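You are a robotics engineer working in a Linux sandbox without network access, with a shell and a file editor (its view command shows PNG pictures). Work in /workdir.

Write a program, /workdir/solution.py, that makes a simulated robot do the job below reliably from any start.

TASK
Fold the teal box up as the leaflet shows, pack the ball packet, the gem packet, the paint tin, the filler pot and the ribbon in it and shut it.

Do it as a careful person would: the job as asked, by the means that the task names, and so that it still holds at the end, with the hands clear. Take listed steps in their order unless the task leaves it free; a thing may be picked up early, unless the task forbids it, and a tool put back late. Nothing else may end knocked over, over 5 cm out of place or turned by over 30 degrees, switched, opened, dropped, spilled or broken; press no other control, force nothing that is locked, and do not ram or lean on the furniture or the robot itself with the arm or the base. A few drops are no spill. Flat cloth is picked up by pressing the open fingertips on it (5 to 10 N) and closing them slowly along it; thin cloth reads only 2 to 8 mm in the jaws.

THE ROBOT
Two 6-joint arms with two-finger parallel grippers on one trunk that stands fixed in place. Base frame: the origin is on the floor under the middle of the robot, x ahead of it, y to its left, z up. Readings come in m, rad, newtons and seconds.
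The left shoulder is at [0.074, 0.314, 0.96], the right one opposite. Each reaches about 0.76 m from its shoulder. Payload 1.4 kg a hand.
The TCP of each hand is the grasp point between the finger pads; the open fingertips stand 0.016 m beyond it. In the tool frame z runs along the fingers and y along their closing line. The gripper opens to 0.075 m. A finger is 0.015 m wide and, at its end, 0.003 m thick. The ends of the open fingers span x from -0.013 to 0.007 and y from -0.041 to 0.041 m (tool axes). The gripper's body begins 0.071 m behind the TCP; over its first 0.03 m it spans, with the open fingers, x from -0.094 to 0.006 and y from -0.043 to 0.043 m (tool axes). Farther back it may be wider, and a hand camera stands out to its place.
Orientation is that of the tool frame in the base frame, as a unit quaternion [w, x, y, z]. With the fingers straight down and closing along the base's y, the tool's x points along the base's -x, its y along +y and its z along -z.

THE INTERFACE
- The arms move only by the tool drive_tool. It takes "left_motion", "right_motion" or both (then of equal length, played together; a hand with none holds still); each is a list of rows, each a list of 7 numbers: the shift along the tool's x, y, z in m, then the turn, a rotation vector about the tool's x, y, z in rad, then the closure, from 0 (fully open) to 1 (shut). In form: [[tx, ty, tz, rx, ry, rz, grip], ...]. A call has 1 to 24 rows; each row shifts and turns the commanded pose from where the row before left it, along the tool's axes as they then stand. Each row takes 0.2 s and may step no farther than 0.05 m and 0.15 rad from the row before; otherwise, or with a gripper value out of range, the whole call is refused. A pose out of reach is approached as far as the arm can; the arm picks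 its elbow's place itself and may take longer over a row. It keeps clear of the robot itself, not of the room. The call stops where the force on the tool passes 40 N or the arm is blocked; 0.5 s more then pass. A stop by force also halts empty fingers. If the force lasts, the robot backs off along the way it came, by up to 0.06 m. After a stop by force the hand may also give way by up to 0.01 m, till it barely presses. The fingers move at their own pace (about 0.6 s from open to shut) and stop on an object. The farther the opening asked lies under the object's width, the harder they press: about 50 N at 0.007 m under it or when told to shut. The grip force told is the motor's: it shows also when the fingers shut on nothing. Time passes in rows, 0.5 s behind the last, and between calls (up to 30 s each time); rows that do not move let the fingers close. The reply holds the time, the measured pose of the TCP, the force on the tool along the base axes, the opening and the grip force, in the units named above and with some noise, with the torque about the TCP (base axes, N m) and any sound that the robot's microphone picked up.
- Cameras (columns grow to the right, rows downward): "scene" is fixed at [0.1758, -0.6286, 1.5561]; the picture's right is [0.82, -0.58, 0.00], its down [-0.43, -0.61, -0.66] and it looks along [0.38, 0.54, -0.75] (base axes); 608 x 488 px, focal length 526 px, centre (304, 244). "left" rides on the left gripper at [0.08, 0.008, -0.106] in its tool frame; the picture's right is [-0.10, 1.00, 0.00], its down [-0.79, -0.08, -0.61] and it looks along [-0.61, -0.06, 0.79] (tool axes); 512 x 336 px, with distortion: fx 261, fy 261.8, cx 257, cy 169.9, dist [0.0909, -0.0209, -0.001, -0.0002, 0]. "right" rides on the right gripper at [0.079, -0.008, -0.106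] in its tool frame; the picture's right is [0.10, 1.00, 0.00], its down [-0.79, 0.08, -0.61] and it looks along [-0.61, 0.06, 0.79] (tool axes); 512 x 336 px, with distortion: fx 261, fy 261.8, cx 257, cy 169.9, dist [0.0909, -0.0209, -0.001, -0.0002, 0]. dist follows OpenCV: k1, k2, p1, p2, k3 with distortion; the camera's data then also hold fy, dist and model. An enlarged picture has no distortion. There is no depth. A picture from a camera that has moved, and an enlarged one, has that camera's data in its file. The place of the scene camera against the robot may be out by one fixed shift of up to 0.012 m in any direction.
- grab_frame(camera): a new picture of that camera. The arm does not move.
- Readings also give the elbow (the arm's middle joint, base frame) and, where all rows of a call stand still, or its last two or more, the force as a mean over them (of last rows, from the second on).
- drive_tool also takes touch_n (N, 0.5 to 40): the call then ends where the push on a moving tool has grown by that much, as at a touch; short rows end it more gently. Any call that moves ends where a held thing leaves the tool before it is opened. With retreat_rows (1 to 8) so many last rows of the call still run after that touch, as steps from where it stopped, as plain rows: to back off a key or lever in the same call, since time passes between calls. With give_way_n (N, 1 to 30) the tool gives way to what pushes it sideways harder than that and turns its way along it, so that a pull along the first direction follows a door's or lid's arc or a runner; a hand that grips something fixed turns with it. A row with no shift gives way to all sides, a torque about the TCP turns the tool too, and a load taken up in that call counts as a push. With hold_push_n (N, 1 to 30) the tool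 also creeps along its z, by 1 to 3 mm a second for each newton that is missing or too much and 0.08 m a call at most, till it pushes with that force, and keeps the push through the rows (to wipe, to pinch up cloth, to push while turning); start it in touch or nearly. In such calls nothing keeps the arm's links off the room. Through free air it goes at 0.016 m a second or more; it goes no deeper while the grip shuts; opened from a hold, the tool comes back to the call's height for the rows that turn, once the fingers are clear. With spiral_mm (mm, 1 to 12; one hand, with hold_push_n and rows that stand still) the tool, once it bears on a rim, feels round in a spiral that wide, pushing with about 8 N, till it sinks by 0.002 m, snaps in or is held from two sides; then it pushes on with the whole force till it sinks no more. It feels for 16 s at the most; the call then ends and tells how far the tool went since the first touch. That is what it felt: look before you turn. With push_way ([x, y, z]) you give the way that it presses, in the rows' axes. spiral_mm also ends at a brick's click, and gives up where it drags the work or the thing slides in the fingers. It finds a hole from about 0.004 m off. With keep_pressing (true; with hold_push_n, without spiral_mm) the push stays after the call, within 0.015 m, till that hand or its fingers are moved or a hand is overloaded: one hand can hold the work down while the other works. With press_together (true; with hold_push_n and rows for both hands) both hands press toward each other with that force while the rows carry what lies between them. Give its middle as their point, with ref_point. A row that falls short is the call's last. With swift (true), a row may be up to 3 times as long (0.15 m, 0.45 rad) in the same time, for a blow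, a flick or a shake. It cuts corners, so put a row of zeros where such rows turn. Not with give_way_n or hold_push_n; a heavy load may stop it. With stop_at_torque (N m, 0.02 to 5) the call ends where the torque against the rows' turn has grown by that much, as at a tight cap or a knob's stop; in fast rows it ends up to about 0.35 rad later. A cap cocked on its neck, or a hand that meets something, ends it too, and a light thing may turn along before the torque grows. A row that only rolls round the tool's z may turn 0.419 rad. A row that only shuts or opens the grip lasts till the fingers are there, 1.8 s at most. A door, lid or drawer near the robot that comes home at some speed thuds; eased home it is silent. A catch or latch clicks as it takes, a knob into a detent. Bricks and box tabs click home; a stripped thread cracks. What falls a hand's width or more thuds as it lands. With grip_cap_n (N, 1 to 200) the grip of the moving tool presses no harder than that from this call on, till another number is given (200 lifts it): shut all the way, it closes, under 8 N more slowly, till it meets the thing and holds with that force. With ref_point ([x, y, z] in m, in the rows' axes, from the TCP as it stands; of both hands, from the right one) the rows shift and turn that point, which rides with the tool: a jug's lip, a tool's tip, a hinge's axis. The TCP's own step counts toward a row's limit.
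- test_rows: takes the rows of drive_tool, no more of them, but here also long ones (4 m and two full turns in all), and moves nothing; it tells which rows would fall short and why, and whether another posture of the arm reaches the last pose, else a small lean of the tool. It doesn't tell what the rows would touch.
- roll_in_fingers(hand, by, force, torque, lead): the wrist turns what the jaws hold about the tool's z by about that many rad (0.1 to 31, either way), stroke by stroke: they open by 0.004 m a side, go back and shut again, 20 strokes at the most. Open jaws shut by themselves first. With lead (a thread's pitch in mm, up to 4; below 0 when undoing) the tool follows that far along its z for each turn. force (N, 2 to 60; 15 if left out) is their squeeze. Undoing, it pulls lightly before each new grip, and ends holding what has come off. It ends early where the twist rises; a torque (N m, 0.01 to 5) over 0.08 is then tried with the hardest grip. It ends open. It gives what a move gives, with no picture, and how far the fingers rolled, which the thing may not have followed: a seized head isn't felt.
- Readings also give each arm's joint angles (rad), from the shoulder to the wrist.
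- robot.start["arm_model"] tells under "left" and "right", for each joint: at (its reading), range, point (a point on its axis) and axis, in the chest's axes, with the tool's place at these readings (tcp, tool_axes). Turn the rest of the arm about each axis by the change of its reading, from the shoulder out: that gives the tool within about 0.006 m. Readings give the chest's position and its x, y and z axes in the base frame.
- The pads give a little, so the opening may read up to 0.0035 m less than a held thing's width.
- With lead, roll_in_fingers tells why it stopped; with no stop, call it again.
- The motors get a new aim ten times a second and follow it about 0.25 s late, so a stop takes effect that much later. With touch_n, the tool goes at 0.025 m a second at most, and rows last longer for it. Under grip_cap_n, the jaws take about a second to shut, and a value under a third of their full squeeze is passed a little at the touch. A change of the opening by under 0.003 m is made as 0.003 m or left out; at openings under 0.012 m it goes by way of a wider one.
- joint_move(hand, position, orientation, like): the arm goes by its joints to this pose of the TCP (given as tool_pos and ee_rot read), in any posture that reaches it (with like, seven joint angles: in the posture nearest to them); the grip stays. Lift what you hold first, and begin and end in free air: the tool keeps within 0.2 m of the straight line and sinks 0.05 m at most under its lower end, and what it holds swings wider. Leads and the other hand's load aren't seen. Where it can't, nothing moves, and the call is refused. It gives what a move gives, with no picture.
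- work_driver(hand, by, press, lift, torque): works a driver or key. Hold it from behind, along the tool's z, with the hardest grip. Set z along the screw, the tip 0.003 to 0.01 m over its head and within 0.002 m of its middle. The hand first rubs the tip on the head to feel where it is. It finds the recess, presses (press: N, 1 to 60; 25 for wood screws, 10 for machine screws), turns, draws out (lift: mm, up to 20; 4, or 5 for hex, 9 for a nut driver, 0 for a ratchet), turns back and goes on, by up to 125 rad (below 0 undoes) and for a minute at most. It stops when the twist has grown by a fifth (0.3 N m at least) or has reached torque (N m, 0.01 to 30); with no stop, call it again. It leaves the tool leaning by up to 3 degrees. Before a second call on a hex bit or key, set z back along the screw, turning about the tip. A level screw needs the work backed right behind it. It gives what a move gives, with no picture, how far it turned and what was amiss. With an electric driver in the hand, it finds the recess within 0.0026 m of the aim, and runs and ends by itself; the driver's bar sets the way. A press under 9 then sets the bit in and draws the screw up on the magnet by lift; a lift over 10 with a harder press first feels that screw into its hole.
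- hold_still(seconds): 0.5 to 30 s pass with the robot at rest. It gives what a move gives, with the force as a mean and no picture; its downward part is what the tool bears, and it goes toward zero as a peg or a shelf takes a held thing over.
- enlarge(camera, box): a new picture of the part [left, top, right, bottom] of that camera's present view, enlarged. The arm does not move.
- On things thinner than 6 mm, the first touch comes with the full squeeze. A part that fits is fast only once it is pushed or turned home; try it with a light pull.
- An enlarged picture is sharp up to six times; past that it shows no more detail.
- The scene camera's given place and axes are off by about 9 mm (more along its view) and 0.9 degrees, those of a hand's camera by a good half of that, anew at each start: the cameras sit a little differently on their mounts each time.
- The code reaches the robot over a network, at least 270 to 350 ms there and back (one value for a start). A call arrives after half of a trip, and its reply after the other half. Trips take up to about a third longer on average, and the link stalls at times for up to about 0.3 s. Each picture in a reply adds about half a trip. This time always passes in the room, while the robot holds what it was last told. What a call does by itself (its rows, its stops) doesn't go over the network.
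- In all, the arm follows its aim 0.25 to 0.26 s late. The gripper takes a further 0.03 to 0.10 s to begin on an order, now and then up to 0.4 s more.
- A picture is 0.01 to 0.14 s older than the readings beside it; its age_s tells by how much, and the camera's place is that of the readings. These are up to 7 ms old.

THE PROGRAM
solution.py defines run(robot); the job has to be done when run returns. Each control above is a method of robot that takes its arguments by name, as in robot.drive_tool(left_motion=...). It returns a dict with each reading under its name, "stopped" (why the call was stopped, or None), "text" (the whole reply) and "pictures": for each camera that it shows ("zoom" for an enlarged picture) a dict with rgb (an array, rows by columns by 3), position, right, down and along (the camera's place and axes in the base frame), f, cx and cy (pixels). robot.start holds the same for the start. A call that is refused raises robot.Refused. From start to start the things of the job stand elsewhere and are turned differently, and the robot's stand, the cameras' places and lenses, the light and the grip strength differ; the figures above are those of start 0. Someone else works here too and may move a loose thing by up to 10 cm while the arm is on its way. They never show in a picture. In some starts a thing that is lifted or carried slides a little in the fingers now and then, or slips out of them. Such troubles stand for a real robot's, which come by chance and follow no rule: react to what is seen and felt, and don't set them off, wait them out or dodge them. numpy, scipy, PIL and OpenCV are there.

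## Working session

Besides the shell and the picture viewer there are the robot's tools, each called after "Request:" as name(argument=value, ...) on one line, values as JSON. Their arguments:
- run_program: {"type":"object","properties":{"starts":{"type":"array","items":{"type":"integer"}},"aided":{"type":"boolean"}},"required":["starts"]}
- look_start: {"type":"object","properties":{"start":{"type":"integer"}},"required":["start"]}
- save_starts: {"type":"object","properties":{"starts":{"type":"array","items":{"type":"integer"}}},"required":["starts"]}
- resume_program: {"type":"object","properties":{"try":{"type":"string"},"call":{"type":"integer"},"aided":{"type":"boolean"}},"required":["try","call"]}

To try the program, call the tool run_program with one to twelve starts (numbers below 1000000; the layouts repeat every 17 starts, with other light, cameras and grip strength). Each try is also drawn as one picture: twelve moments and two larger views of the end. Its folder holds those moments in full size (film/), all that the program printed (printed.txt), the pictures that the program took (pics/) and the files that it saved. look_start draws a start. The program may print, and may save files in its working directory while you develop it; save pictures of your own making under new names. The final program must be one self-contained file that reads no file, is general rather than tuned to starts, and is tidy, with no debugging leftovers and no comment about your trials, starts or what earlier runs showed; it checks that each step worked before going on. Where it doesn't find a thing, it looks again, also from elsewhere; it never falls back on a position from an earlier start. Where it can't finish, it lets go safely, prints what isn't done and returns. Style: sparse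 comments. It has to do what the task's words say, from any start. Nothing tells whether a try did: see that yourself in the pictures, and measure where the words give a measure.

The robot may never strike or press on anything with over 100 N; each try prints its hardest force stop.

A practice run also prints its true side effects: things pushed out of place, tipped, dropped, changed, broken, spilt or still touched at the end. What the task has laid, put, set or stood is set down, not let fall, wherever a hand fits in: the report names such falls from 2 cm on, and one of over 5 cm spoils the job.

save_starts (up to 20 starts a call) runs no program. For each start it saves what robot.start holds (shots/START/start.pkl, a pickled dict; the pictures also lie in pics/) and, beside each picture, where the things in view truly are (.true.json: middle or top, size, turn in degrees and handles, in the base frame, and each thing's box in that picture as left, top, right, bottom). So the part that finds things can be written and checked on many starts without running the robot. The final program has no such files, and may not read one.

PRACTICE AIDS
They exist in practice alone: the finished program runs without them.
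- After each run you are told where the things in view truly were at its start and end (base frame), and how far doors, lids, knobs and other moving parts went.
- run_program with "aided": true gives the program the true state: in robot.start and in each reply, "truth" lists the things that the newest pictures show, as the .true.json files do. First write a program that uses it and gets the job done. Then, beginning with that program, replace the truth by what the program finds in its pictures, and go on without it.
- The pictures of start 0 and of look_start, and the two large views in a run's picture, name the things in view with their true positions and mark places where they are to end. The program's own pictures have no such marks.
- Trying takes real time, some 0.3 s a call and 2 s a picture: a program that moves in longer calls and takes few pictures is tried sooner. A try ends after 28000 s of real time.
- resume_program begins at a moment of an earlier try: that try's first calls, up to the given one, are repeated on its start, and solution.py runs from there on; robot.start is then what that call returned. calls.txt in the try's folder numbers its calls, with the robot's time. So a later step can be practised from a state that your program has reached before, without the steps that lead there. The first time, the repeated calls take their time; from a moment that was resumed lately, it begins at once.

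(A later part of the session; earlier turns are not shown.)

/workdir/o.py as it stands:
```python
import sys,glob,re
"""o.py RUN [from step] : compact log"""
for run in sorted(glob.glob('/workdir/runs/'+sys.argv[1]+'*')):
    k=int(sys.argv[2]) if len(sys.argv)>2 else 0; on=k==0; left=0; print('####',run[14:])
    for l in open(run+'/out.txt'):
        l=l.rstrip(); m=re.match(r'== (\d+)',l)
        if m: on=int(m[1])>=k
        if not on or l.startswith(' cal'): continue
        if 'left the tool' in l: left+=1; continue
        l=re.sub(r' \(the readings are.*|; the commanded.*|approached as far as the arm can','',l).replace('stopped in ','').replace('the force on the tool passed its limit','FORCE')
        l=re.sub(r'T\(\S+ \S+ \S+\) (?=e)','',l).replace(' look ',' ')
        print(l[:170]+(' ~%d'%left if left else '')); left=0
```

Request:
run_program(starts=[17,54,48,57,58,59,60,61,62,64,67,69], aided=true)

```text
start 17: the program ran to its end; ended at 1705 s after 806 calls; force stops 1, the hardest at 40 N; side effects: none; picture: runs/080_start17/film.png
truly, at the start (base frame, m): teal box middle [0.507, -0.121, 0.741], turned 179.0 degrees; ball packet middle [0.527, 0.318, 0.758], turned 34.0 degrees; teal box inside top [0.507, -0.123, 0.743], turned 179.0 degrees; gem packet middle [0.605, 0.275, 0.757], turned 34.0 degrees; paint tin middle [0.586, 0.161, 0.758], turned 34.0 degrees; filler pot middle [0.652, 0.206, 0.758], turned 34.0 degrees; ribbon middle [0.539, 0.23, 0.757], turned 34.0 degrees; teal box right front ear middle [0.401, -0.007, 0.741], turned to -0.0 degrees (shut 90.0, open 0.0); teal box right side middle [0.399, -0.119, 0.741], turned to -0.0 degrees (shut 90.0, open 0.0); teal box right back ear middle [0.397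, -0.232, 0.741], turned to 0.0 degrees (shut 90.0, open 0.0); teal box front wall middle [0.509, -0.008, 0.741], turned to -0.0 degrees (shut 90.0, open 0.0); teal box wall top middle [0.509, 0.022, 0.741], turned to -0.0 degrees (shut 90.0, open 0.0); teal box inner wall middle [0.51, 0.051, 0.741], turned to -0.0 degrees (shut 90.0, open 0.0); supplies board middle [0.565, 0.262, 0.758], turned 34.0 degrees; teal box back wall middle [0.505, -0.235, 0.741], turned to -0.0 degrees (shut 90.0, open 0.0); teal box right lid wing middle [0.405, -0.344, 0.741], turned to 0.0 degrees (shut 90.0, open 0.0)
truly, at the end (base frame, m): teal box middle [0.424, -0.02, 0.741], turned -179.0 degrees; ball packet middle [0.46, 0.01, 0.753], turned 1.0 degrees; teal box inside top [0.424, -0.022, 0.743], turned -179.0 degrees; gem packet middle [0.383, -0.023, 0.752], turned 1.0 degrees; paint tin middle [0.392, 0.017, 0.753], turned -43.0 degrees; filler pot middle [0.405, -0.078, 0.753], turned -41.0 degrees; ribbon middle [0.449, -0.043, 0.752], turned -41.0 degrees; supplies board middle [0.565, 0.262, 0.758], turned 34.0 degrees; teal box right back ear middle [0.373, -0.105, 0.768], turned to 89.5 degrees (shut 90.0, open 0.0); teal box back wall middle [0.426, -0.108, 0.768], turned to 87.7 degrees (shut 90.0, open 0.0)
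truly, parts that move: teal box right front ear turns from 90 (shut) to 0 (open) degrees: -0 at the start, -8.7 to 131 on the way, 89.6 at the end; teal box right side turns from 90 (shut) to 0 (open) degrees: -0 at the start, -0 to 138.8 on the way, 89.6 at the end; teal box right back ear turns from 90 (shut) to 0 (open) degrees: 0 at the start, -8.6 to 148.2 on the way, 89.5 at the end; teal box front wall turns from 90 (shut) to 0 (open) degrees: -0 at the start, -3.4 to 90.5 on the way, 89.6 at the end; teal box wall top turns from 90 (shut) to 0 (open) degrees: -0 at the start, -0.1 to 97.9 on the way, 84.1 at the end; teal box inner wall turns from 90 (shut) to 0 (open) degrees: -0 at the start, -0 to 106.9 on the way, 96.3 at the end; teal box back wall turns from 90 (shut) to 0 (open) degrees: -0 at the start, -0.9 to 88.5 on the way, 87.7 at the end; teal box right lid wing turns from 90 (shut) to 0 (open) degrees: 0 at the start, 0 to 154 on the way, 89.8 at the end

start 54: the program ran to its end; ended at 1827 s after 857 calls; force stops 0; side effects: none; picture: runs/080_start54/film.png
truly, at the start (base frame, m): teal box middle [0.424, -0.391, 0.741], turned 161.0 degrees; ball packet middle [0.439, 0.04, 0.758], turned 152.0 degrees; teal box inside top [0.424, -0.393, 0.743], turned 161.0 degrees; gem packet middle [0.441, 0.13, 0.757], turned 152.0 degrees; paint tin middle [0.551, 0.165, 0.758], turned 152.0 degrees; filler pot middle [0.48, 0.203, 0.758], turned 152.0 degrees; ribbon middle [0.512, 0.092, 0.757], turned 152.0 degrees; teal box right front ear middle [0.359, -0.25, 0.741], turned to -0.0 degrees (shut 90.0, open 0.0); teal box right side middle [0.322, -0.356, 0.741], turned to -0.0 degrees (shut 90.0, open 0.0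); teal box front wall middle [0.461, -0.284, 0.741], turned to -0.0 degrees (shut 90.0, open 0.0); teal box wall top middle [0.471, -0.256, 0.741], turned to -0.0 degrees (shut 90.0, open 0.0); teal box inner wall middle [0.48, -0.228, 0.741], turned to -0.0 degrees (shut 90.0, open 0.0); teal box right back ear middle [0.285, -0.462, 0.741], turned to 0.0 degrees (shut 90.0, open 0.0); teal box left front ear middle [0.563, -0.32, 0.741], turned to -0.0 degrees (shut 90.0, open 0.0); teal box back wall middle [0.387, -0.498, 0.741], turned to -0.0 degrees (shut 90.0, open 0.0); teal box left side middle [0.526, -0.426, 0.741], turned to -0.0 degrees (shut 90.0, open 0.0)
truly, at the end (base frame, m): teal box middle [0.35, -0.194, 0.741], turned 179.0 degrees; ball packet middle [0.385, -0.166, 0.753], turned 179.0 degrees; teal box inside top [0.35, -0.195, 0.743], turned 179.0 degrees; gem packet middle [0.31, -0.197, 0.752], turned -166.0 degrees; paint tin middle [0.321, -0.147, 0.753], turned 76.0 degrees; filler pot middle [0.328, -0.244, 0.753], turned 77.0 degrees; ribbon middle [0.377, -0.213, 0.752], turned 76.0 degrees; teal box right back ear middle [0.297, -0.276, 0.768], turned to 89.5 degrees (shut 90.0, open 0.0); teal box back wall middle [0.349, -0.281, 0.768], turned to 87.6 degrees (shut 90.0, open 0.0); teal box left back ear middle [0.402, -0.278, 0.768], turned to 89.5 degrees (shut 90.0, open 0.0); teal box lid middle [0.35, -0.201, 0.795], turned to 92.3 degrees (shut 90.0, open 0.0); teal box right lid wing middle [0.273, -0.196, 0.774], turned to 89.9 degrees (shut 90.0, open 0.0); teal box right side middle [0.269, -0.192, 0.768], turned to 90.0 degrees (shut 90.0, open 0.0); teal box left lid wing middle [0.427, -0.198, 0.774], turned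 to 89.5 degrees (shut 90.0, open 0.0); teal box left side middle [0.432, -0.195, 0.768], turned to 89.4 degrees (shut 90.0, open 0.0); teal box wall top middle [0.351, -0.11, 0.795], turned to 83.4 degrees (shut 90.0, open 0.0)
truly, parts that move: teal box right front ear turns from 90 (shut) to 0 (open) degrees: -0 at the start, -1.2 to 130.7 on the way, 89.6 at the end; teal box right side turns from 90 (shut) to 0 (open) degrees: -0 at the start, -0 to 128.5 on the way, 90 at the end; teal box front wall turns from 90 (shut) to 0 (open) degrees: -0 at the start, -4.2 to 90.7 on the way, 89.5 at the end; teal box wall top turns from 90 (shut) to 0 (open) degrees: -0 at the start, -0.2 to 89.9 on the way, 83.4 at the end; teal box inner wall turns from 90 (shut) to 0 (open) degrees: -0 at the start, -0 to 110.2 on the way, 95.7 at the end; teal box right back ear turns from 90 (shut) to 0 (open) degrees: 0 at the start, -0.3 to 147.7 on the way, 89.5 at the end; teal box left front ear turns from 90 (shut) to 0 (open) degrees: -0 at the start, -22.9 to 130.8 on the way, 89.6 at the end; teal box back wall turns from 90 (shut) to 0 (open) degrees: -0 at the start, -1.4 to 87.6 on the way, 87.6 at the end

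start 48: the program ran to its end; ended at 1823 s after 885 calls; force stops 0; side effects: none; picture: runs/080_start48/film.png
truly, at the start (base frame, m): teal box middle [0.4, -0.221, 0.741], turned 176.0 degrees; ball packet middle [0.499, 0.128, 0.758], turned -136.0 degrees; teal box inside top [0.4, -0.223, 0.743], turned 176.0 degrees; gem packet middle [0.415, 0.158, 0.757], turned -136.0 degrees; paint tin middle [0.415, 0.273, 0.758], turned -136.0 degrees; filler pot middle [0.358, 0.218, 0.758], turned -136.0 degrees; ribbon middle [0.473, 0.213, 0.757], turned -136.0 degrees; teal box right front ear middle [0.299, -0.102, 0.741], turned to -0.0 degrees (shut 90.0, open 0.0); teal box front wall middle [0.407, -0.108, 0.741], turned to -0.0 degrees (shut 90.0, open 0.0); teal box wall top middle [0.409, -0.078, 0.741], turned to -0.0 degrees (shut 90.0, open 0.0); teal box right side middle [0.292, -0.214, 0.741], turned to -0.0 degrees (shut 90.0, open 0.0); teal box inner wall middle [0.411, -0.049, 0.741], turned to -0.0 degrees (shut 90.0, open 0.0); supplies board middle [0.452, 0.177, 0.758], turned -136.0 degrees; teal box left front ear middle [0.515, -0.115, 0.741], turned to -0.0 degrees (shut 90.0, open 0.0); teal box right back ear middle [0.285, -0.327, 0.741], turned to 0.0 degrees (shut 90.0, open 0.0); teal box left side middle [0.508, -0.228, 0.741], turned to -0.0 degrees (shut 90.0, open 0.0)
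truly, at the end (base frame, m): teal box middle [0.357, -0.099, 0.741], turned 179.0 degrees; ball packet middle [0.395, -0.073, 0.753], turned 178.0 degrees; teal box inside top [0.357, -0.101, 0.743], turned 179.0 degrees; gem packet middle [0.318, -0.101, 0.752], turned 178.0 degrees; paint tin middle [0.328, -0.055, 0.753], turned 133.0 degrees; filler pot middle [0.333, -0.151, 0.753], turned 149.0 degrees; ribbon middle [0.383, -0.124, 0.752], turned 119.0 degrees; teal box right back ear middle [0.303, -0.182, 0.768], turned to 89.5 degrees (shut 90.0, open 0.0); teal box back wall middle [0.355, -0.187, 0.768], turned to 87.6 degrees (shut 90.0, open 0.0); teal box left back ear middle [0.408, -0.183, 0.768], turned to 89.6 degrees (shut 90.0, open 0.0); teal box lid middle [0.357, -0.106, 0.794], turned to 92.6 degrees (shut 90.0, open 0.0); supplies board middle [0.452, 0.177, 0.758], turned -136.0 degrees; teal box right lid wing middle [0.281, -0.101, 0.774], turned to 92.3 degrees (shut 90.0, open 0.0); teal box right side middle [0.276, -0.098, 0.768], turned to 89.9 degrees (shut 90.0, open 0.0)
truly, parts that move: teal box right front ear turns from 90 (shut) to 0 (open) degrees: -0 at the start, -1.2 to 130.3 on the way, 89.6 at the end; teal box front wall turns from 90 (shut) to 0 (open) degrees: -0 at the start, -3.2 to 90.5 on the way, 89.5 at the end; teal box wall top turns from 90 (shut) to 0 (open) degrees: -0 at the start, -0.1 to 96.7 on the way, 83.7 at the end; teal box right side turns from 90 (shut) to 0 (open) degrees: -0 at the start, -0 to 131.1 on the way, 89.9 at the end; teal box inner wall turns from 90 (shut) to 0 (open) degrees: -0 at the start, -0 to 102.4 on the way, 95.5 at the end; teal box left front ear turns from 90 (shut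) to 0 (open) degrees: -0 at the start, -7.7 to 131.6 on the way, 89.6 at the end; teal box right back ear turns from 90 (shut) to 0 (open) degrees: 0 at the start, 0 to 148.9 on the way, 89.5 at the end; teal box left side turns from 90 (shut) to 0 (open) degrees: -0 at the start, -0 to 138.4 on the way, 89.3 at the end

start 57: the program ran to its end; ended at 1590 s after 768 calls; force stops 0; side effects: none; picture: runs/080_start57/film.png
truly, at the start (base frame, m): teal box middle [0.405, -0.108, 0.741], turned 152.0 degrees; ball packet middle [0.474, 0.279, 0.758], turned 75.0 degrees; teal box inside top [0.404, -0.11, 0.743], turned 152.0 degrees; gem packet middle [0.562, 0.296, 0.757], turned 75.0 degrees; paint tin middle [0.621, 0.198, 0.758], turned 75.0 degrees; filler pot middle [0.642, 0.275, 0.758], turned 75.0 degrees; ribbon middle [0.541, 0.219, 0.757], turned 75.0 degrees; teal box right side middle [0.309, -0.058, 0.741], turned to -0.0 degrees (shut 90.0, open 0.0); teal box right back ear middle [0.257, -0.158, 0.741], turned to 0.0 degrees (shut 90.0, open 0.0); teal box right front ear middle [0.361, 0.042, 0.741], turned to -0.0 degrees (shut 90.0, open 0.0); teal box back wall middle [0.353, -0.209, 0.741], turned to -0.0 degrees (shut 90.0, open 0.0); teal box front wall middle [0.458, -0.008, 0.741], turned to -0.0 degrees (shut 90.0, open 0.0); teal box wall top middle [0.471, 0.019, 0.741], turned to -0.0 degrees (shut 90.0, open 0.0); teal box inner wall middle [0.485, 0.045, 0.741], turned to -0.0 degrees (shut 90.0, open 0.0); teal box right lid wing middle [0.215, -0.262, 0.741], turned to 0.0 degrees (shut 90.0, open 0.0); teal box left side middle [0.501, -0.158, 0.741], turned to -0.0 degrees (shut 90.0,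 open 0.0)
truly, at the end (base frame, m): teal box middle [0.415, -0.04, 0.741], turned -180.0 degrees; ball packet middle [0.449, -0.01, 0.753], turned 0.0 degrees; teal box inside top [0.415, -0.042, 0.743], turned -180.0 degrees; gem packet middle [0.371, -0.043, 0.752], turned -2.0 degrees; paint tin middle [0.385, -0.001, 0.753], turned -46.0 degrees; filler pot middle [0.394, -0.098, 0.753], turned -15.0 degrees; ribbon middle [0.44, -0.061, 0.752], turned 0.0 degrees; supplies board middle [0.54, 0.261, 0.758], turned 75.0 degrees; teal box right back ear middle [0.363, -0.124, 0.768], turned to 89.5 degrees (shut 90.0, open 0.0); teal box back wall middle [0.415, -0.128, 0.768], turned to 87.7 degrees (shut 90.0, open 0.0); teal box left back ear middle [0.468, -0.123, 0.768], turned to 89.5 degrees (shut 90.0, open 0.0)
truly, parts that move: teal box right side turns from 90 (shut) to 0 (open) degrees: -0 at the start, -0 to 135.5 on the way, 90.3 at the end; teal box right back ear turns from 90 (shut) to 0 (open) degrees: 0 at the start, -1.6 to 147.4 on the way, 89.5 at the end; teal box right front ear turns from 90 (shut) to 0 (open) degrees: -0 at the start, -1.6 to 131.6 on the way, 89.6 at the end; teal box back wall turns from 90 (shut) to 0 (open) degrees: -0 at the start, -0.8 to 89.5 on the way, 87.7 at the end; teal box front wall turns from 90 (shut) to 0 (open) degrees: -0 at the start, -3.2 to 90.5 on the way, 89.5 at the end; teal box wall top turns from 90 (shut) to 0 (open) degrees: -0 at the start, -0.1 to 97 on the way, 81.6 at the end; teal box inner wall turns from 90 (shut) to 0 (open) degrees: -0 at the start, -0 to 104 on the way, 97.5 at the end; teal box right lid wing turns from 90 (shut) to 0 (open) degrees: 0 at the start, 0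 to 148.5 on the way, 88.1 at the end

start 58: the program ran to its end; ended at 1775 s after 844 calls; force stops 0; side effects: none; picture: runs/080_start58/film.png
truly, at the start (base frame, m): teal box middle [0.4, -0.177, 0.741], turned 173.0 degrees; ball packet middle [0.422, 0.274, 0.758], turned 70.0 degrees; teal box inside top [0.4, -0.179, 0.743], turned 173.0 degrees; gem packet middle [0.511, 0.283, 0.757], turned 70.0 degrees; paint tin middle [0.561, 0.179, 0.758], turned 70.0 degrees; filler pot middle [0.589, 0.254, 0.758], turned 70.0 degrees; ribbon middle [0.483, 0.208, 0.757], turned 70.0 degrees; teal box right front ear middle [0.306, -0.053, 0.741], turned to -0.0 degrees (shut 90.0, open 0.0); teal box right side middle [0.292, -0.165, 0.741], turned to -0.0 degrees (shut 90.0, open 0.0); teal box front wall middle [0.413, -0.065, 0.741], turned to -0.0 degrees (shut 90.0, open 0.0); teal box wall top middle [0.417, -0.035, 0.741], turned to -0.0 degrees (shut 90.0, open 0.0); teal box inner wall middle [0.42, -0.006, 0.741], turned to -0.0 degrees (shut 90.0, open 0.0); teal box right back ear middle [0.279, -0.276, 0.741], turned to 0.0 degrees (shut 90.0, open 0.0); teal box left front ear middle [0.52, -0.078, 0.741], turned to -0.0 degrees (shut 90.0, open 0.0); teal box back wall middle [0.386, -0.29, 0.741], turned to -0.0 degrees (shut 90.0, open 0.0); teal box left side middle [0.507, -0.19, 0.741], turned to -0.0 degrees (shut 90.0, open 0.0)
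truly, at the end (base frame, m): teal box middle [0.389, -0.035, 0.741], turned -178.0 degrees; ball packet middle [0.42, -0.005, 0.753], turned 2.0 degrees; teal box inside top [0.389, -0.037, 0.743], turned -178.0 degrees; gem packet middle [0.347, -0.041, 0.752], turned 2.0 degrees; paint tin middle [0.353, 0.004, 0.753], turned -4.0 degrees; filler pot middle [0.365, -0.09, 0.753], turned -18.0 degrees; ribbon middle [0.421, -0.062, 0.752], turned 10.0 degrees; supplies board middle [0.486, 0.25, 0.758], turned 70.0 degrees; teal box right back ear middle [0.34, -0.12, 0.768], turned to 89.4 degrees (shut 90.0, open 0.0); teal box back wall middle [0.393, -0.123, 0.768], turned to 87.6 degrees (shut 90.0, open 0.0); teal box left back ear middle [0.445, -0.116, 0.768], turned to 89.4 degrees (shut 90.0, open 0.0)
truly, parts that move: teal box right front ear turns from 90 (shut) to 0 (open) degrees: -0 at the start, -1.6 to 130.5 on the way, 89.6 at the end; teal box right side turns from 90 (shut) to 0 (open) degrees: -0 at the start, -0 to 124.2 on the way, 89.2 at the end; teal box front wall turns from 90 (shut) to 0 (open) degrees: -0 at the start, -4 to 90.5 on the way, 89.5 at the end; teal box wall top turns from 90 (shut) to 0 (open) degrees: -0 at the start, -0.1 to 99.6 on the way, 80.6 at the end; teal box inner wall turns from 90 (shut) to 0 (open) degrees: -0 at the start, -0 to 104.3 on the way, 98.5 at the end; teal box right back ear turns from 90 (shut) to 0 (open) degrees: 0 at the start, -2.1 to 148.5 on the way, 89.4 at the end; teal box left front ear turns from 90 (shut) to 0 (open) degrees: -0 at the start, -22.8 to 131.9 on the way, 89.6 at the end; teal box back wall turns from 90 (shut) to 0 (open) degrees: -0 at the start, -1.1 to 88.6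 on the way, 87.6 at the end

start 59: the program ran to its end; ended at 1774 s after 841 calls; force stops 1, the hardest at 40 N; side effects: none; picture: runs/080_start59/film.png
truly, at the start (base frame, m): teal box middle [0.463, -0.165, 0.741], turned -168.0 degrees; ball packet middle [0.442, 0.184, 0.758], turned 77.0 degrees; teal box inside top [0.463, -0.167, 0.743], turned -168.0 degrees; gem packet middle [0.528, 0.206, 0.757], turned 77.0 degrees; paint tin middle [0.592, 0.109, 0.758], turned 77.0 degrees; filler pot middle [0.609, 0.187, 0.758], turned 77.0 degrees; ribbon middle [0.511, 0.128, 0.757], turned 77.0 degrees; teal box right front ear middle [0.334, -0.078, 0.741], turned to -0.0 degrees (shut 90.0, open 0.0); teal box right side middle [0.357, -0.188, 0.741], turned to -0.0 degrees (shut 90.0, open 0.0); teal box front wall middle [0.439, -0.055, 0.741], turned to -0.0 degrees (shut 90.0, open 0.0); teal box wall top middle [0.433, -0.025, 0.741], turned to -0.0 degrees (shut 90.0, open 0.0); teal box inner wall middle [0.427, 0.003, 0.741], turned to -0.0 degrees (shut 90.0, open 0.0); supplies board middle [0.508, 0.169, 0.758], turned 77.0 degrees; teal box right back ear middle [0.38, -0.298, 0.741], turned to 0.0 degrees (shut 90.0, open 0.0); teal box back wall middle [0.486, -0.276, 0.741], turned to -0.0 degrees (shut 90.0, open 0.0); teal box left front ear middle [0.545, -0.033, 0.741], turned to -0.0 degrees (shut 90.0, open 0.0)
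truly, at the end (base frame, m): teal box middle [0.405, -0.066, 0.741], turned 179.0 degrees; ball packet middle [0.441, -0.038, 0.753], turned 179.0 degrees; teal box inside top [0.405, -0.067, 0.743], turned 179.0 degrees; gem packet middle [0.364, -0.068, 0.752], turned -1.0 degrees; paint tin middle [0.375, -0.025, 0.753], turned 1.0 degrees; filler pot middle [0.38, -0.121, 0.753], turned 1.0 degrees; ribbon middle [0.435, -0.089, 0.752], turned 16.0 degrees; teal box right back ear middle [0.351, -0.148, 0.768], turned to 89.5 degrees (shut 90.0, open 0.0); teal box back wall middle [0.404, -0.153, 0.768], turned to 87.6 degrees (shut 90.0, open 0.0); teal box left back ear middle [0.456, -0.15, 0.768], turned to 89.5 degrees (shut 90.0, open 0.0); supplies board middle [0.508, 0.169, 0.758], turned 77.0 degrees
truly, parts that move: teal box right front ear turns from 90 (shut) to 0 (open) degrees: -0 at the start, -8.5 to 130.7 on the way, 89.6 at the end; teal box right side turns from 90 (shut) to 0 (open) degrees: -0 at the start, -0 to 138.7 on the way, 90.1 at the end; teal box front wall turns from 90 (shut) to 0 (open) degrees: -0 at the start, -2.8 to 90.5 on the way, 89.5 at the end; teal box wall top turns from 90 (shut) to 0 (open) degrees: -0 at the start, -0.1 to 97.5 on the way, 81.6 at the end; teal box inner wall turns from 90 (shut) to 0 (open) degrees: -0 at the start, -0 to 102 on the way, 97.5 at the end; teal box right back ear turns from 90 (shut) to 0 (open) degrees: 0 at the start, -8.5 to 148.1 on the way, 89.5 at the end; teal box back wall turns from 90 (shut) to 0 (open) degrees: -0 at the start, -0.9 to 87.7 on the way, 87.6 at the end; teal box left front ear turns from 90 (shut) to 0 (open) degrees: -0 at the start, -13.4 to 131.4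 on the way, 89.6 at the end

start 60: the program ran to its end; ended at 1702 s after 823 calls; force stops 0; side effects: none; picture: runs/080_start60/film.png
truly, at the start (base frame, m): teal box middle [0.48, -0.189, 0.741], turned 168.0 degrees; ball packet middle [0.686, 0.229, 0.758], turned -77.0 degrees; teal box inside top [0.48, -0.191, 0.743], turned 168.0 degrees; gem packet middle [0.617, 0.171, 0.757], turned -77.0 degrees; paint tin middle [0.518, 0.23, 0.758], turned -77.0 degrees; filler pot middle [0.537, 0.152, 0.758], turned -77.0 degrees; ribbon middle [0.599, 0.249, 0.757], turned -77.0 degrees; teal box right front ear middle [0.397, -0.057, 0.741], turned to -0.0 degrees (shut 90.0, open 0.0); teal box right side middle [0.374, -0.167, 0.741], turned to -0.0 degrees (shut 90.0, open 0.0); teal box front wall middle [0.503, -0.078, 0.741], turned to -0.0 degrees (shut 90.0, open 0.0); teal box wall top middle [0.509, -0.049, 0.741], turned to -0.0 degrees (shut 90.0, open 0.0); teal box inner wall middle [0.515, -0.02, 0.741], turned to -0.0 degrees (shut 90.0, open 0.0); teal box right back ear middle [0.352, -0.278, 0.741], turned to 0.0 degrees (shut 90.0, open 0.0); teal box back wall middle [0.457, -0.3, 0.741], turned to -0.0 degrees (shut 90.0, open 0.0); teal box left front ear middle [0.608, -0.1, 0.741], turned to -0.0 degrees (shut 90.0, open 0.0); teal box left side middle [0.586, -0.211, 0.741], turned to -0.0 degrees (shut 90.0, open 0.0)
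truly, at the end (base frame, m): teal box middle [0.382, -0.027, 0.741], turned -177.0 degrees; ball packet middle [0.406, -0.007, 0.753], turned 168.0 degrees; teal box inside top [0.382, -0.028, 0.743], turned -177.0 degrees; gem packet middle [0.351, -0.031, 0.762], turned 3.0 degrees; paint tin middle [0.339, 0.008, 0.753], turned -150.0 degrees; filler pot middle [0.358, -0.086, 0.753], turned -149.0 degrees; ribbon middle [0.414, -0.063, 0.752], turned -149.0 degrees; teal box right back ear middle [0.334, -0.113, 0.768], turned to 89.5 degrees (shut 90.0, open 0.0); teal box back wall middle [0.386, -0.114, 0.768], turned to 87.7 degrees (shut 90.0, open 0.0)
truly, parts that move: teal box right front ear turns from 90 (shut) to 0 (open) degrees: -0 at the start, -8.6 to 131.2 on the way, 89.6 at the end; teal box right side turns from 90 (shut) to 0 (open) degrees: -0 at the start, -0 to 138.8 on the way, 89.5 at the end; teal box front wall turns from 90 (shut) to 0 (open) degrees: -0 at the start, -2.5 to 90.5 on the way, 89.5 at the end; teal box wall top turns from 90 (shut) to 0 (open) degrees: -0 at the start, -0.1 to 97.6 on the way, 81.2 at the end; teal box inner wall turns from 90 (shut) to 0 (open) degrees: -0 at the start, -0 to 107.3 on the way, 98 at the end; teal box right back ear turns from 90 (shut) to 0 (open) degrees: 0 at the start, -8.6 to 147.7 on the way, 89.5 at the end; teal box back wall turns from 90 (shut) to 0 (open) degrees: -0 at the start, -1.1 to 88.2 on the way, 87.7 at the end; teal box left front ear turns from 90 (shut) to 0 (open) degrees: -0 at the start, -19.3 to 131.3 on the way, 89.6 at the end

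start 61: the program ran to its end; ended at 1822 s after 844 calls; force stops 0; side effects: none; picture: runs/080_start61/film.png
truly, at the start (base frame, m): teal box middle [0.379, -0.173, 0.741], turned -162.0 degrees; ball packet middle [0.435, 0.218, 0.758], turned 98.0 degrees; teal box inside top [0.379, -0.175, 0.743], turned -162.0 degrees; gem packet middle [0.508, 0.269, 0.757], turned 98.0 degrees; paint tin middle [0.602, 0.202, 0.758], turned 98.0 degrees; filler pot middle [0.59, 0.281, 0.758], turned 98.0 degrees; ribbon middle [0.52, 0.19, 0.757], turned 98.0 degrees; teal box right front ear middle [0.241, -0.1, 0.741], turned to -0.0 degrees (shut 90.0, open 0.0); teal box wall top middle [0.334, -0.037, 0.741], turned to -0.0 degrees (shut 90.0, open 0.0); teal box front wall middle [0.343, -0.066, 0.741], turned to -0.0 degrees (shut 90.0, open 0.0); teal box inner wall middle [0.324, -0.009, 0.741], turned to -0.0 degrees (shut 90.0, open 0.0); supplies board middle [0.502, 0.228, 0.758], turned 98.0 degrees; teal box right side middle [0.276, -0.207, 0.741], turned to -0.0 degrees (shut 90.0, open 0.0); teal box left front ear middle [0.446, -0.032, 0.741], turned to -0.0 degrees (shut 90.0, open 0.0); teal box left side middle [0.481, -0.139, 0.741], turned to -0.0 degrees (shut 90.0, open 0.0); teal box right back ear middle [0.311, -0.314, 0.741], turned to 0.0 degrees (shut 90.0, open 0.0)
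truly, at the end (base frame, m): teal box middle [0.398, -0.038, 0.741], turned -179.0 degrees; ball packet middle [0.437, -0.011, 0.753], turned -178.0 degrees; teal box inside top [0.398, -0.039, 0.743], turned -179.0 degrees; gem packet middle [0.359, -0.043, 0.752], turned -179.0 degrees; paint tin middle [0.365, 0.0, 0.753], turned 25.0 degrees; filler pot middle [0.376, -0.094, 0.753], turned 10.0 degrees; ribbon middle [0.423, -0.06, 0.752], turned -4.0 degrees; supplies board middle [0.502, 0.228, 0.758], turned 98.0 degrees; teal box right back ear middle [0.347, -0.122, 0.768], turned to 89.5 degrees (shut 90.0, open 0.0); teal box back wall middle [0.4, -0.125, 0.768], turned to 87.7 degrees (shut 90.0, open 0.0); teal box left back ear middle [0.452, -0.12, 0.768], turned to 89.5 degrees (shut 90.0, open 0.0)
truly, parts that move: teal box right front ear turns from 90 (shut) to 0 (open) degrees: -0 at the start, -1.7 to 130 on the way, 89.6 at the end; teal box wall top turns from 90 (shut) to 0 (open) degrees: -0 at the start, -0.1 to 98.8 on the way, 80.4 at the end; teal box front wall turns from 90 (shut) to 0 (open) degrees: -0 at the start, -4 to 90.5 on the way, 89.5 at the end; teal box inner wall turns from 90 (shut) to 0 (open) degrees: -0 at the start, -0 to 107.6 on the way, 98.8 at the end; teal box right side turns from 90 (shut) to 0 (open) degrees: -0 at the start, -0 to 127.9 on the way, 89.6 at the end; teal box left front ear turns from 90 (shut) to 0 (open) degrees: -0 at the start, -2.7 to 131 on the way, 89.6 at the end; teal box left side turns from 90 (shut) to 0 (open) degrees: -0 at the start, -0 to 136.5 on the way, 88.7 at the end; teal box right back ear turns from 90 (shut) to 0 (open) degrees: 0 at the start, -0.2 to 148.9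 on the way, 89.5 at the end

start 62: the program ran to its end; ended at 2260 s after 1065 calls; force stops 0; side effects: none; picture: runs/080_start62/film.png
truly, at the start (base frame, m): teal box middle [0.367, -0.236, 0.741], turned 157.0 degrees; ball packet middle [0.462, 0.123, 0.758], turned -128.0 degrees; teal box inside top [0.366, -0.237, 0.743], turned 157.0 degrees; gem packet middle [0.374, 0.14, 0.757], turned -128.0 degrees; paint tin middle [0.357, 0.254, 0.758], turned -128.0 degrees; filler pot middle [0.308, 0.19, 0.758], turned -128.0 degrees; ribbon middle [0.423, 0.203, 0.757], turned -128.0 degrees; supplies board middle [0.408, 0.164, 0.758], turned -128.0 degrees; teal box right front ear middle [0.31, -0.09, 0.741], turned to -0.0 degrees (shut 90.0, open 0.0); teal box right side middle [0.267, -0.194, 0.741], turned to -0.0 degrees (shut 90.0, open 0.0); teal box inner wall middle [0.433, -0.076, 0.741], turned to -0.0 degrees (shut 90.0, open 0.0); teal box front wall middle [0.411, -0.131, 0.741], turned to -0.0 degrees (shut 90.0, open 0.0); teal box wall top middle [0.422, -0.103, 0.741], turned to -0.0 degrees (shut 90.0, open 0.0); teal box right back ear middle [0.224, -0.298, 0.741], turned to 0.0 degrees (shut 90.0, open 0.0); teal box back wall middle [0.324, -0.34, 0.741], turned to -0.0 degrees (shut 90.0, open 0.0); teal box left front ear middle [0.51, -0.173, 0.741], turned to -0.0 degrees (shut 90.0, open 0.0)
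truly, at the end (base frame, m): teal box middle [0.364, -0.133, 0.742], turned 178.0 degrees; ball packet middle [0.4, -0.105, 0.754], turned 178.0 degrees; teal box inside top [0.363, -0.134, 0.743], turned 178.0 degrees; gem packet middle [0.32, -0.133, 0.752], turned 179.0 degrees; paint tin middle [0.335, -0.081, 0.754], turned 155.0 degrees; filler pot middle [0.34, -0.186, 0.753], turned 171.0 degrees; ribbon middle [0.398, -0.158, 0.752], turned 171.0 degrees; teal box lid flap middle [0.356, -0.371, 0.898], turned to 55.3 degrees (shut 90.0, open 0.0); teal box right lid wing middle [0.281, -0.308, 0.831], turned to 92.1 degrees (shut 90.0, open 0.0); teal box lid middle [0.357, -0.324, 0.815], turned to 37.5 degrees (shut 90.0, open 0.0); teal box left lid wing middle [0.434, -0.313, 0.831], turned to 90.1 degrees (shut 90.0, open 0.0); teal box back wall middle [0.36, -0.245, 0.747], turned to 12.2 degrees (shut 90.0, open 0.0); teal box right back ear middle [0.308, -0.215, 0.768], turned to 87.9 degrees (shut 90.0, open 0.0); teal box left back ear middle [0.413, -0.219, 0.768], turned to 87.6 degrees (shut 90.0, open 0.0); supplies board middle [0.408, 0.164, 0.758], turned -128.0 degrees; teal box right side middle [0.282, -0.13, 0.768], turned to 89.8 degrees (shut 90.0, open 0.0)
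truly, parts that move: teal box right front ear turns from 90 (shut) to 0 (open) degrees: -0 at the start, -3.1 to 131.1 on the way, 89.6 at the end; teal box right side turns from 90 (shut) to 0 (open) degrees: -0 at the start, -0 to 136.8 on the way, 89.8 at the end; teal box inner wall turns from 90 (shut) to 0 (open) degrees: -0 at the start, -2.9 to 98.6 on the way, 84.3 at the end; teal box front wall turns from 90 (shut) to 0 (open) degrees: -0 at the start, -5.3 to 90.5 on the way, 89.5 at the end; teal box wall top turns from 90 (shut) to 0 (open) degrees: -0 at the start, -0.1 to 105 on the way, 94.9 at the end; teal box right back ear turns from 90 (shut) to 0 (open) degrees: 0 at the start, -3.2 to 148.6 on the way, 87.9 at the end; teal box back wall turns from 90 (shut) to 0 (open) degrees: -0 at the start, -0.9 to 82.2 on the way, 12.2 at the end; teal box left front ear turns from 90 (shut) to 0 (open) degrees: -0 at the start, -26.7 to 131.3 on the way, 89.6 at the end

start 64: the program ran to its end; ended at 1909 s after 912 calls; force stops 0; side effects: none; picture: runs/080_start64/film.png
truly, at the start (base frame, m): teal box middle [0.465, -0.131, 0.741], turned 157.0 degrees; ball packet middle [0.428, 0.271, 0.758], turned 76.0 degrees; teal box inside top [0.464, -0.132, 0.743], turned 157.0 degrees; gem packet middle [0.515, 0.29, 0.757], turned 76.0 degrees; paint tin middle [0.576, 0.192, 0.758], turned 76.0 degrees; filler pot middle [0.596, 0.269, 0.758], turned 76.0 degrees; ribbon middle [0.496, 0.212, 0.757], turned 76.0 degrees; teal box right side middle [0.365, -0.088, 0.741], turned to -0.0 degrees (shut 90.0, open 0.0); teal box right back ear middle [0.321, -0.192, 0.741], turned to 0.0 degrees (shut 90.0, open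 0.0); teal box right front ear middle [0.41, 0.015, 0.741], turned to -0.0 degrees (shut 90.0, open 0.0); teal box back wall middle [0.421, -0.235, 0.741], turned to -0.0 degrees (shut 90.0, open 0.0); teal box right lid wing middle [0.287, -0.299, 0.741], turned to 0.0 degrees (shut 90.0, open 0.0); teal box front wall middle [0.509, -0.027, 0.741], turned to -0.0 degrees (shut 90.0, open 0.0); teal box wall top middle [0.521, 0.001, 0.741], turned to -0.0 degrees (shut 90.0, open 0.0); teal box inner wall middle [0.532, 0.028, 0.741], turned to -0.0 degrees (shut 90.0, open 0.0); teal box lid middle [0.378, -0.334, 0.741], turned to 0.0 degrees (shut 90.0, open 0.0)
truly, at the end (base frame, m): teal box middle [0.399, -0.033, 0.741], turned -178.0 degrees; ball packet middle [0.433, -0.004, 0.753], turned 2.0 degrees; teal box inside top [0.399, -0.035, 0.743], turned -178.0 degrees; gem packet middle [0.358, -0.039, 0.752], turned 1.0 degrees; paint tin middle [0.369, 0.012, 0.753], turned 2.0 degrees; filler pot middle [0.38, -0.087, 0.753], turned -12.0 degrees; ribbon middle [0.429, -0.063, 0.752], turned 92.0 degrees; supplies board middle [0.494, 0.254, 0.758], turned 76.0 degrees; teal box right back ear middle [0.35, -0.119, 0.768], turned to 89.5 degrees (shut 90.0, open 0.0); teal box back wall middle [0.403, -0.12, 0.768], turned to 88.7 degrees (shut 90.0, open 0.0)
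truly, parts that move: teal box right side turns from 90 (shut) to 0 (open) degrees: -0 at the start, -0 to 137.4 on the way, 89.6 at the end; teal box right back ear turns from 90 (shut) to 0 (open) degrees: 0 at the start, -5.6 to 147.8 on the way, 89.5 at the end; teal box right front ear turns from 90 (shut) to 0 (open) degrees: -0 at the start, -5.6 to 130.8 on the way, 89.6 at the end; teal box back wall turns from 90 (shut) to 0 (open) degrees: -0 at the start, -1.2 to 89.2 on the way, 88.7 at the end; teal box right lid wing turns from 90 (shut) to 0 (open) degrees: 0 at the start, 0 to 156.4 on the way, 91.2 at the end; teal box front wall turns from 90 (shut) to 0 (open) degrees: -0 at the start, -1.9 to 90.9 on the way, 89.5 at the end; teal box wall top turns from 90 (shut) to 0 (open) degrees: -0 at the start, -0.1 to 93.9 on the way, 81.5 at the end; teal box inner wall turns from 90 (shut) to 0 (open) degrees: -0 at the start, -0.7 to 108.8 on the way, 97.6 at the end

start 67: the program ran to its end; ended at 1782 s after 810 calls; force stops 0; side effects: none; picture: runs/080_start67/film.png
truly, at the start (base frame, m): teal box middle [0.497, -0.162, 0.741], turned 164.0 degrees; ball packet middle [0.517, 0.183, 0.758], turned -109.0 degrees; teal box inside top [0.497, -0.163, 0.743], turned 164.0 degrees; gem packet middle [0.429, 0.17, 0.757], turned -109.0 degrees; paint tin middle [0.376, 0.272, 0.758], turned -109.0 degrees; filler pot middle [0.35, 0.197, 0.758], turned -109.0 degrees; ribbon middle [0.454, 0.246, 0.757], turned -109.0 degrees; supplies board middle [0.453, 0.204, 0.758], turned -109.0 degrees; teal box right side middle [0.393, -0.131, 0.741], turned to -0.0 degrees (shut 90.0, open 0.0); teal box right front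 ear middle [0.425, -0.023, 0.741], turned to -0.0 degrees (shut 90.0, open 0.0); teal box right back ear middle [0.362, -0.239, 0.741], turned to 0.0 degrees (shut 90.0, open 0.0); teal box inner wall middle [0.546, 0.004, 0.741], turned to -0.0 degrees (shut 90.0, open 0.0); teal box wall top middle [0.538, -0.024, 0.741], turned to -0.0 degrees (shut 90.0, open 0.0); teal box front wall middle [0.529, -0.053, 0.741], turned to -0.0 degrees (shut 90.0, open 0.0); teal box back wall middle [0.465, -0.27, 0.741], turned to -0.0 degrees (shut 90.0, open 0.0); teal box right lid wing middle [0.34, -0.35, 0.741], turned to 0.0 degrees (shut 90.0, open 0.0)
truly, at the end (base frame, m): teal box middle [0.407, -0.048, 0.741], turned -178.0 degrees; ball packet middle [0.442, -0.021, 0.753], turned -178.0 degrees; teal box inside top [0.407, -0.05, 0.743], turned -178.0 degrees; gem packet middle [0.368, -0.056, 0.752], turned 2.0 degrees; paint tin middle [0.376, -0.009, 0.753], turned 163.0 degrees; filler pot middle [0.381, -0.099, 0.753], turned 178.0 degrees; ribbon middle [0.438, -0.074, 0.752], turned -168.0 degrees; supplies board middle [0.453, 0.204, 0.758], turned -109.0 degrees; teal box right back ear middle [0.358, -0.133, 0.768], turned to 89.5 degrees (shut 90.0, open 0.0); teal box back wall middle [0.41, -0.136, 0.768], turned to 87.7 degrees (shut 90.0, open 0.0); teal box left back ear middle [0.462, -0.13, 0.768], turned to 89.5 degrees (shut 90.0, open 0.0)
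truly, parts that move: teal box right side turns from 90 (shut) to 0 (open) degrees: -0 at the start, -0 to 130.5 on the way, 89.6 at the end; teal box right front ear turns from 90 (shut) to 0 (open) degrees: -0 at the start, -1.8 to 130 on the way, 89.6 at the end; teal box right back ear turns from 90 (shut) to 0 (open) degrees: 0 at the start, 0 to 148.5 on the way, 89.5 at the end; teal box inner wall turns from 90 (shut) to 0 (open) degrees: -0 at the start, -0 to 102.6 on the way, 98.5 at the end; teal box wall top turns from 90 (shut) to 0 (open) degrees: -0 at the start, -0.1 to 95.3 on the way, 80.6 at the end; teal box front wall turns from 90 (shut) to 0 (open) degrees: -0 at the start, -3.4 to 90.6 on the way, 89.5 at the end; teal box back wall turns from 90 (shut) to 0 (open) degrees: -0 at the start, -1.4 to 89 on the way, 87.7 at the end; teal box right lid wing turns from 90 (shut) to 0 (open) degrees: 0 at the start, 0 to 155.5 on the way, 91 at the end

start 69: the program ran to its end; ended at 1955 s after 885 calls; force stops 0; side effects: none; picture: runs/080_start69/film.png
truly, at the start (base frame, m): teal box middle [0.382, -0.198, 0.741], turned 170.0 degrees; ball packet middle [0.508, 0.204, 0.758], turned -39.0 degrees; teal box inside top [0.382, -0.2, 0.743], turned 170.0 degrees; gem packet middle [0.49, 0.117, 0.757], turned -39.0 degrees; paint tin middle [0.375, 0.102, 0.758], turned -39.0 degrees; filler pot middle [0.438, 0.052, 0.758], turned -39.0 degrees; ribbon middle [0.427, 0.167, 0.757], turned -39.0 degrees; teal box right front ear middle [0.295, -0.069, 0.741], turned to -0.0 degrees (shut 90.0, open 0.0); teal box front wall middle [0.401, -0.086, 0.741], turned to -0.0 degrees (shut 90.0, open 0.0);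 teal box right side middle [0.276, -0.18, 0.741], turned to -0.0 degrees (shut 90.0, open 0.0); teal box wall top middle [0.406, -0.057, 0.741], turned to -0.0 degrees (shut 90.0, open 0.0); supplies board middle [0.466, 0.151, 0.758], turned -39.0 degrees; teal box inner wall middle [0.411, -0.028, 0.741], turned to -0.0 degrees (shut 90.0, open 0.0); teal box left front ear middle [0.508, -0.105, 0.741], turned to -0.0 degrees (shut 90.0, open 0.0); teal box right back ear middle [0.257, -0.291, 0.741], turned to 0.0 degrees (shut 90.0, open 0.0); teal box left side middle [0.489, -0.216, 0.741], turned to -0.0 degrees (shut 90.0, open 0.0)
truly, at the end (base frame, m): teal box middle [0.372, -0.16, 0.741], turned -179.0 degrees; ball packet middle [0.412, -0.133, 0.753], turned 1.0 degrees; teal box inside top [0.372, -0.162, 0.743], turned -179.0 degrees; gem packet middle [0.341, -0.166, 0.752], turned -15.0 degrees; paint tin middle [0.343, -0.119, 0.753], turned -98.0 degrees; filler pot middle [0.345, -0.218, 0.753], turned -98.0 degrees; ribbon middle [0.402, -0.185, 0.752], turned -113.0 degrees; teal box right back ear middle [0.321, -0.244, 0.768], turned to 89.5 degrees (shut 90.0, open 0.0); teal box back wall middle [0.373, -0.248, 0.768], turned to 87.6 degrees (shut 90.0, open 0.0); teal box left back ear middle [0.426, -0.243, 0.768], turned to 89.4 degrees (shut 90.0, open 0.0); teal box right lid wing middle [0.295, -0.165, 0.774], turned to 89.6 degrees (shut 90.0, open 0.0); teal box lid middle [0.373, -0.168, 0.795], turned to 92.2 degrees (shut 90.0, open 0.0); teal box right side middle [0.291, -0.161, 0.768], turned to 89.6 degrees (shut 90.0, open 0.0); teal box left lid wing middle [0.449, -0.163, 0.774], turned to 90.4 degrees (shut 90.0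, open 0.0); teal box left side middle [0.454, -0.16, 0.768], turned to 89.3 degrees (shut 90.0, open 0.0); supplies board middle [0.466, 0.151, 0.758], turned -39.0 degrees
truly, parts that move: teal box right front ear turns from 90 (shut) to 0 (open) degrees: -0 at the start, -0.9 to 131 on the way, 89.6 at the end; teal box front wall turns from 90 (shut) to 0 (open) degrees: -0 at the start, -3.6 to 90.7 on the way, 89.5 at the end; teal box right side turns from 90 (shut) to 0 (open) degrees: -0 at the start, -0 to 127.1 on the way, 89.6 at the end; teal box wall top turns from 90 (shut) to 0 (open) degrees: -0 at the start, -0.1 to 94 on the way, 84 at the end; teal box inner wall turns from 90 (shut) to 0 (open) degrees: -0 at the start, -0 to 106.1 on the way, 95.2 at the end; teal box left front ear turns from 90 (shut) to 0 (open) degrees: -0 at the start, -22.6 to 131.3 on the way, 89.6 at the end; teal box right back ear turns from 90 (shut) to 0 (open) degrees: 0 at the start, 0 to 148 on the way, 89.5 at the end; teal box left side turns from 90 (shut) to 0 (open) degrees: -0 at the start, -0 to 146.1 on the way, 89.3 at the end
```

```bash
cd /workdir && cp -r src old/src_080; ls; ls runs 2>/dev/null | tail -5; python3 o.py 080 | grep -E "####|Trouble|broken|GAVE|== end|Traceback"
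```

```text
__pycache__
calls.py
cl.sh
dev.py
glib.py
lk.py
mk.py
o.py
o.sh
old
pics
runs
sheet.py
shots
solution.py
src
start0
sub.py
tlib.py
080_start61
080_start62
080_start64
080_start67
080_start69
#### 080_start17
Trouble with the inner wall: row 3 (left hand): FORCE at 40 N
A pinch is broken off: the card isn't in the fingers
Trouble with the paint tin: it has slipped ~1
== end #806 t=1705 T(0.424 -0.020 1) back 88 nbe 90
#### 080_start48
A pinch is broken off: the card isn't in the fingers
A pinch is broken off: the card isn't in the fingers
Trouble with the wings and the flap: the arm would meet the robot's body
A pinch is broken off: the card isn't in the fingers
== end #885 t=1823 T(0.357 -0.099 -1) back 88 lid 93 near 90 nbe 90 nw 92 fbe 90
#### 080_start54
== end #857 t=1827 T(0.350 -0.194 -1) top 83 back 88 lid 92 near 90 nbe 90 nw 90 far 89 fbe 90 fw 90
#### 080_start57
== end #768 t=1589 T(0.415 -0.040 0) back 88 nbe 90 fbe 90
#### 080_start58
A pinch is broken off: the card isn't in the fingers
Trouble with the side walls: the box has been moved
== end #844 t=1774 T(0.389 -0.035 2) back 88 nbe 89 fbe 89
#### 080_start59
A pinch is broken off: row 2 (right hand): FORCE at 40 N
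Trouble with the side walls: the box has been moved
A pinch is broken off: the card isn't in the fingers
== end #841 t=1773 T(0.405 -0.066 -1) back 88 nbe 90 fbe 90
#### 080_start60
A pinch is broken off: the card isn't in the fingers
== end #823 t=1702 T(0.382 -0.027 3) back 88 nbe 90
#### 080_start61
A pinch is broken off: the card isn't in the fingers
== end #844 t=1822 T(0.398 -0.038 1) back 88 nbe 90 fbe 90
#### 080_start62
Trouble with shutting the lid: the flap doesn't go in
Trouble with shutting the lid: the card isn't in the fingers
Trouble with shutting the lid: the lid can't be set up for shutting
Trouble with shutting the lid: the lid can't be set up for shutting
Trouble with shutting the lid: the lid can't be set up for shutting
GAVE UP
== end #1065 t=2260 T(0.364 -0.133 -2) back 12 lid 38 flap 55 near 90 nbe 88 nw 92 fbe 88 fw 90
#### 080_start64
A pinch is broken off: the card isn't in the fingers
A pinch is broken off: the card isn't in the fingers
Trouble with the side walls: the box has been moved
A pinch is broken off: the card isn't in the fingers
== end #912 t=1909 T(0.399 -0.033 2) back 89 nbe 90
#### 080_start67
A pinch is broken off: the card isn't in the fingers
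== end #810 t=1782 T(0.407 -0.048 2) back 88 nbe 90 fbe 90
#### 080_start69
== end #885 t=1955 T(0.372 -0.160 1) back 88 lid 92 near 90 nbe 90 nw 90 far 89 fbe 89 fw 90
```

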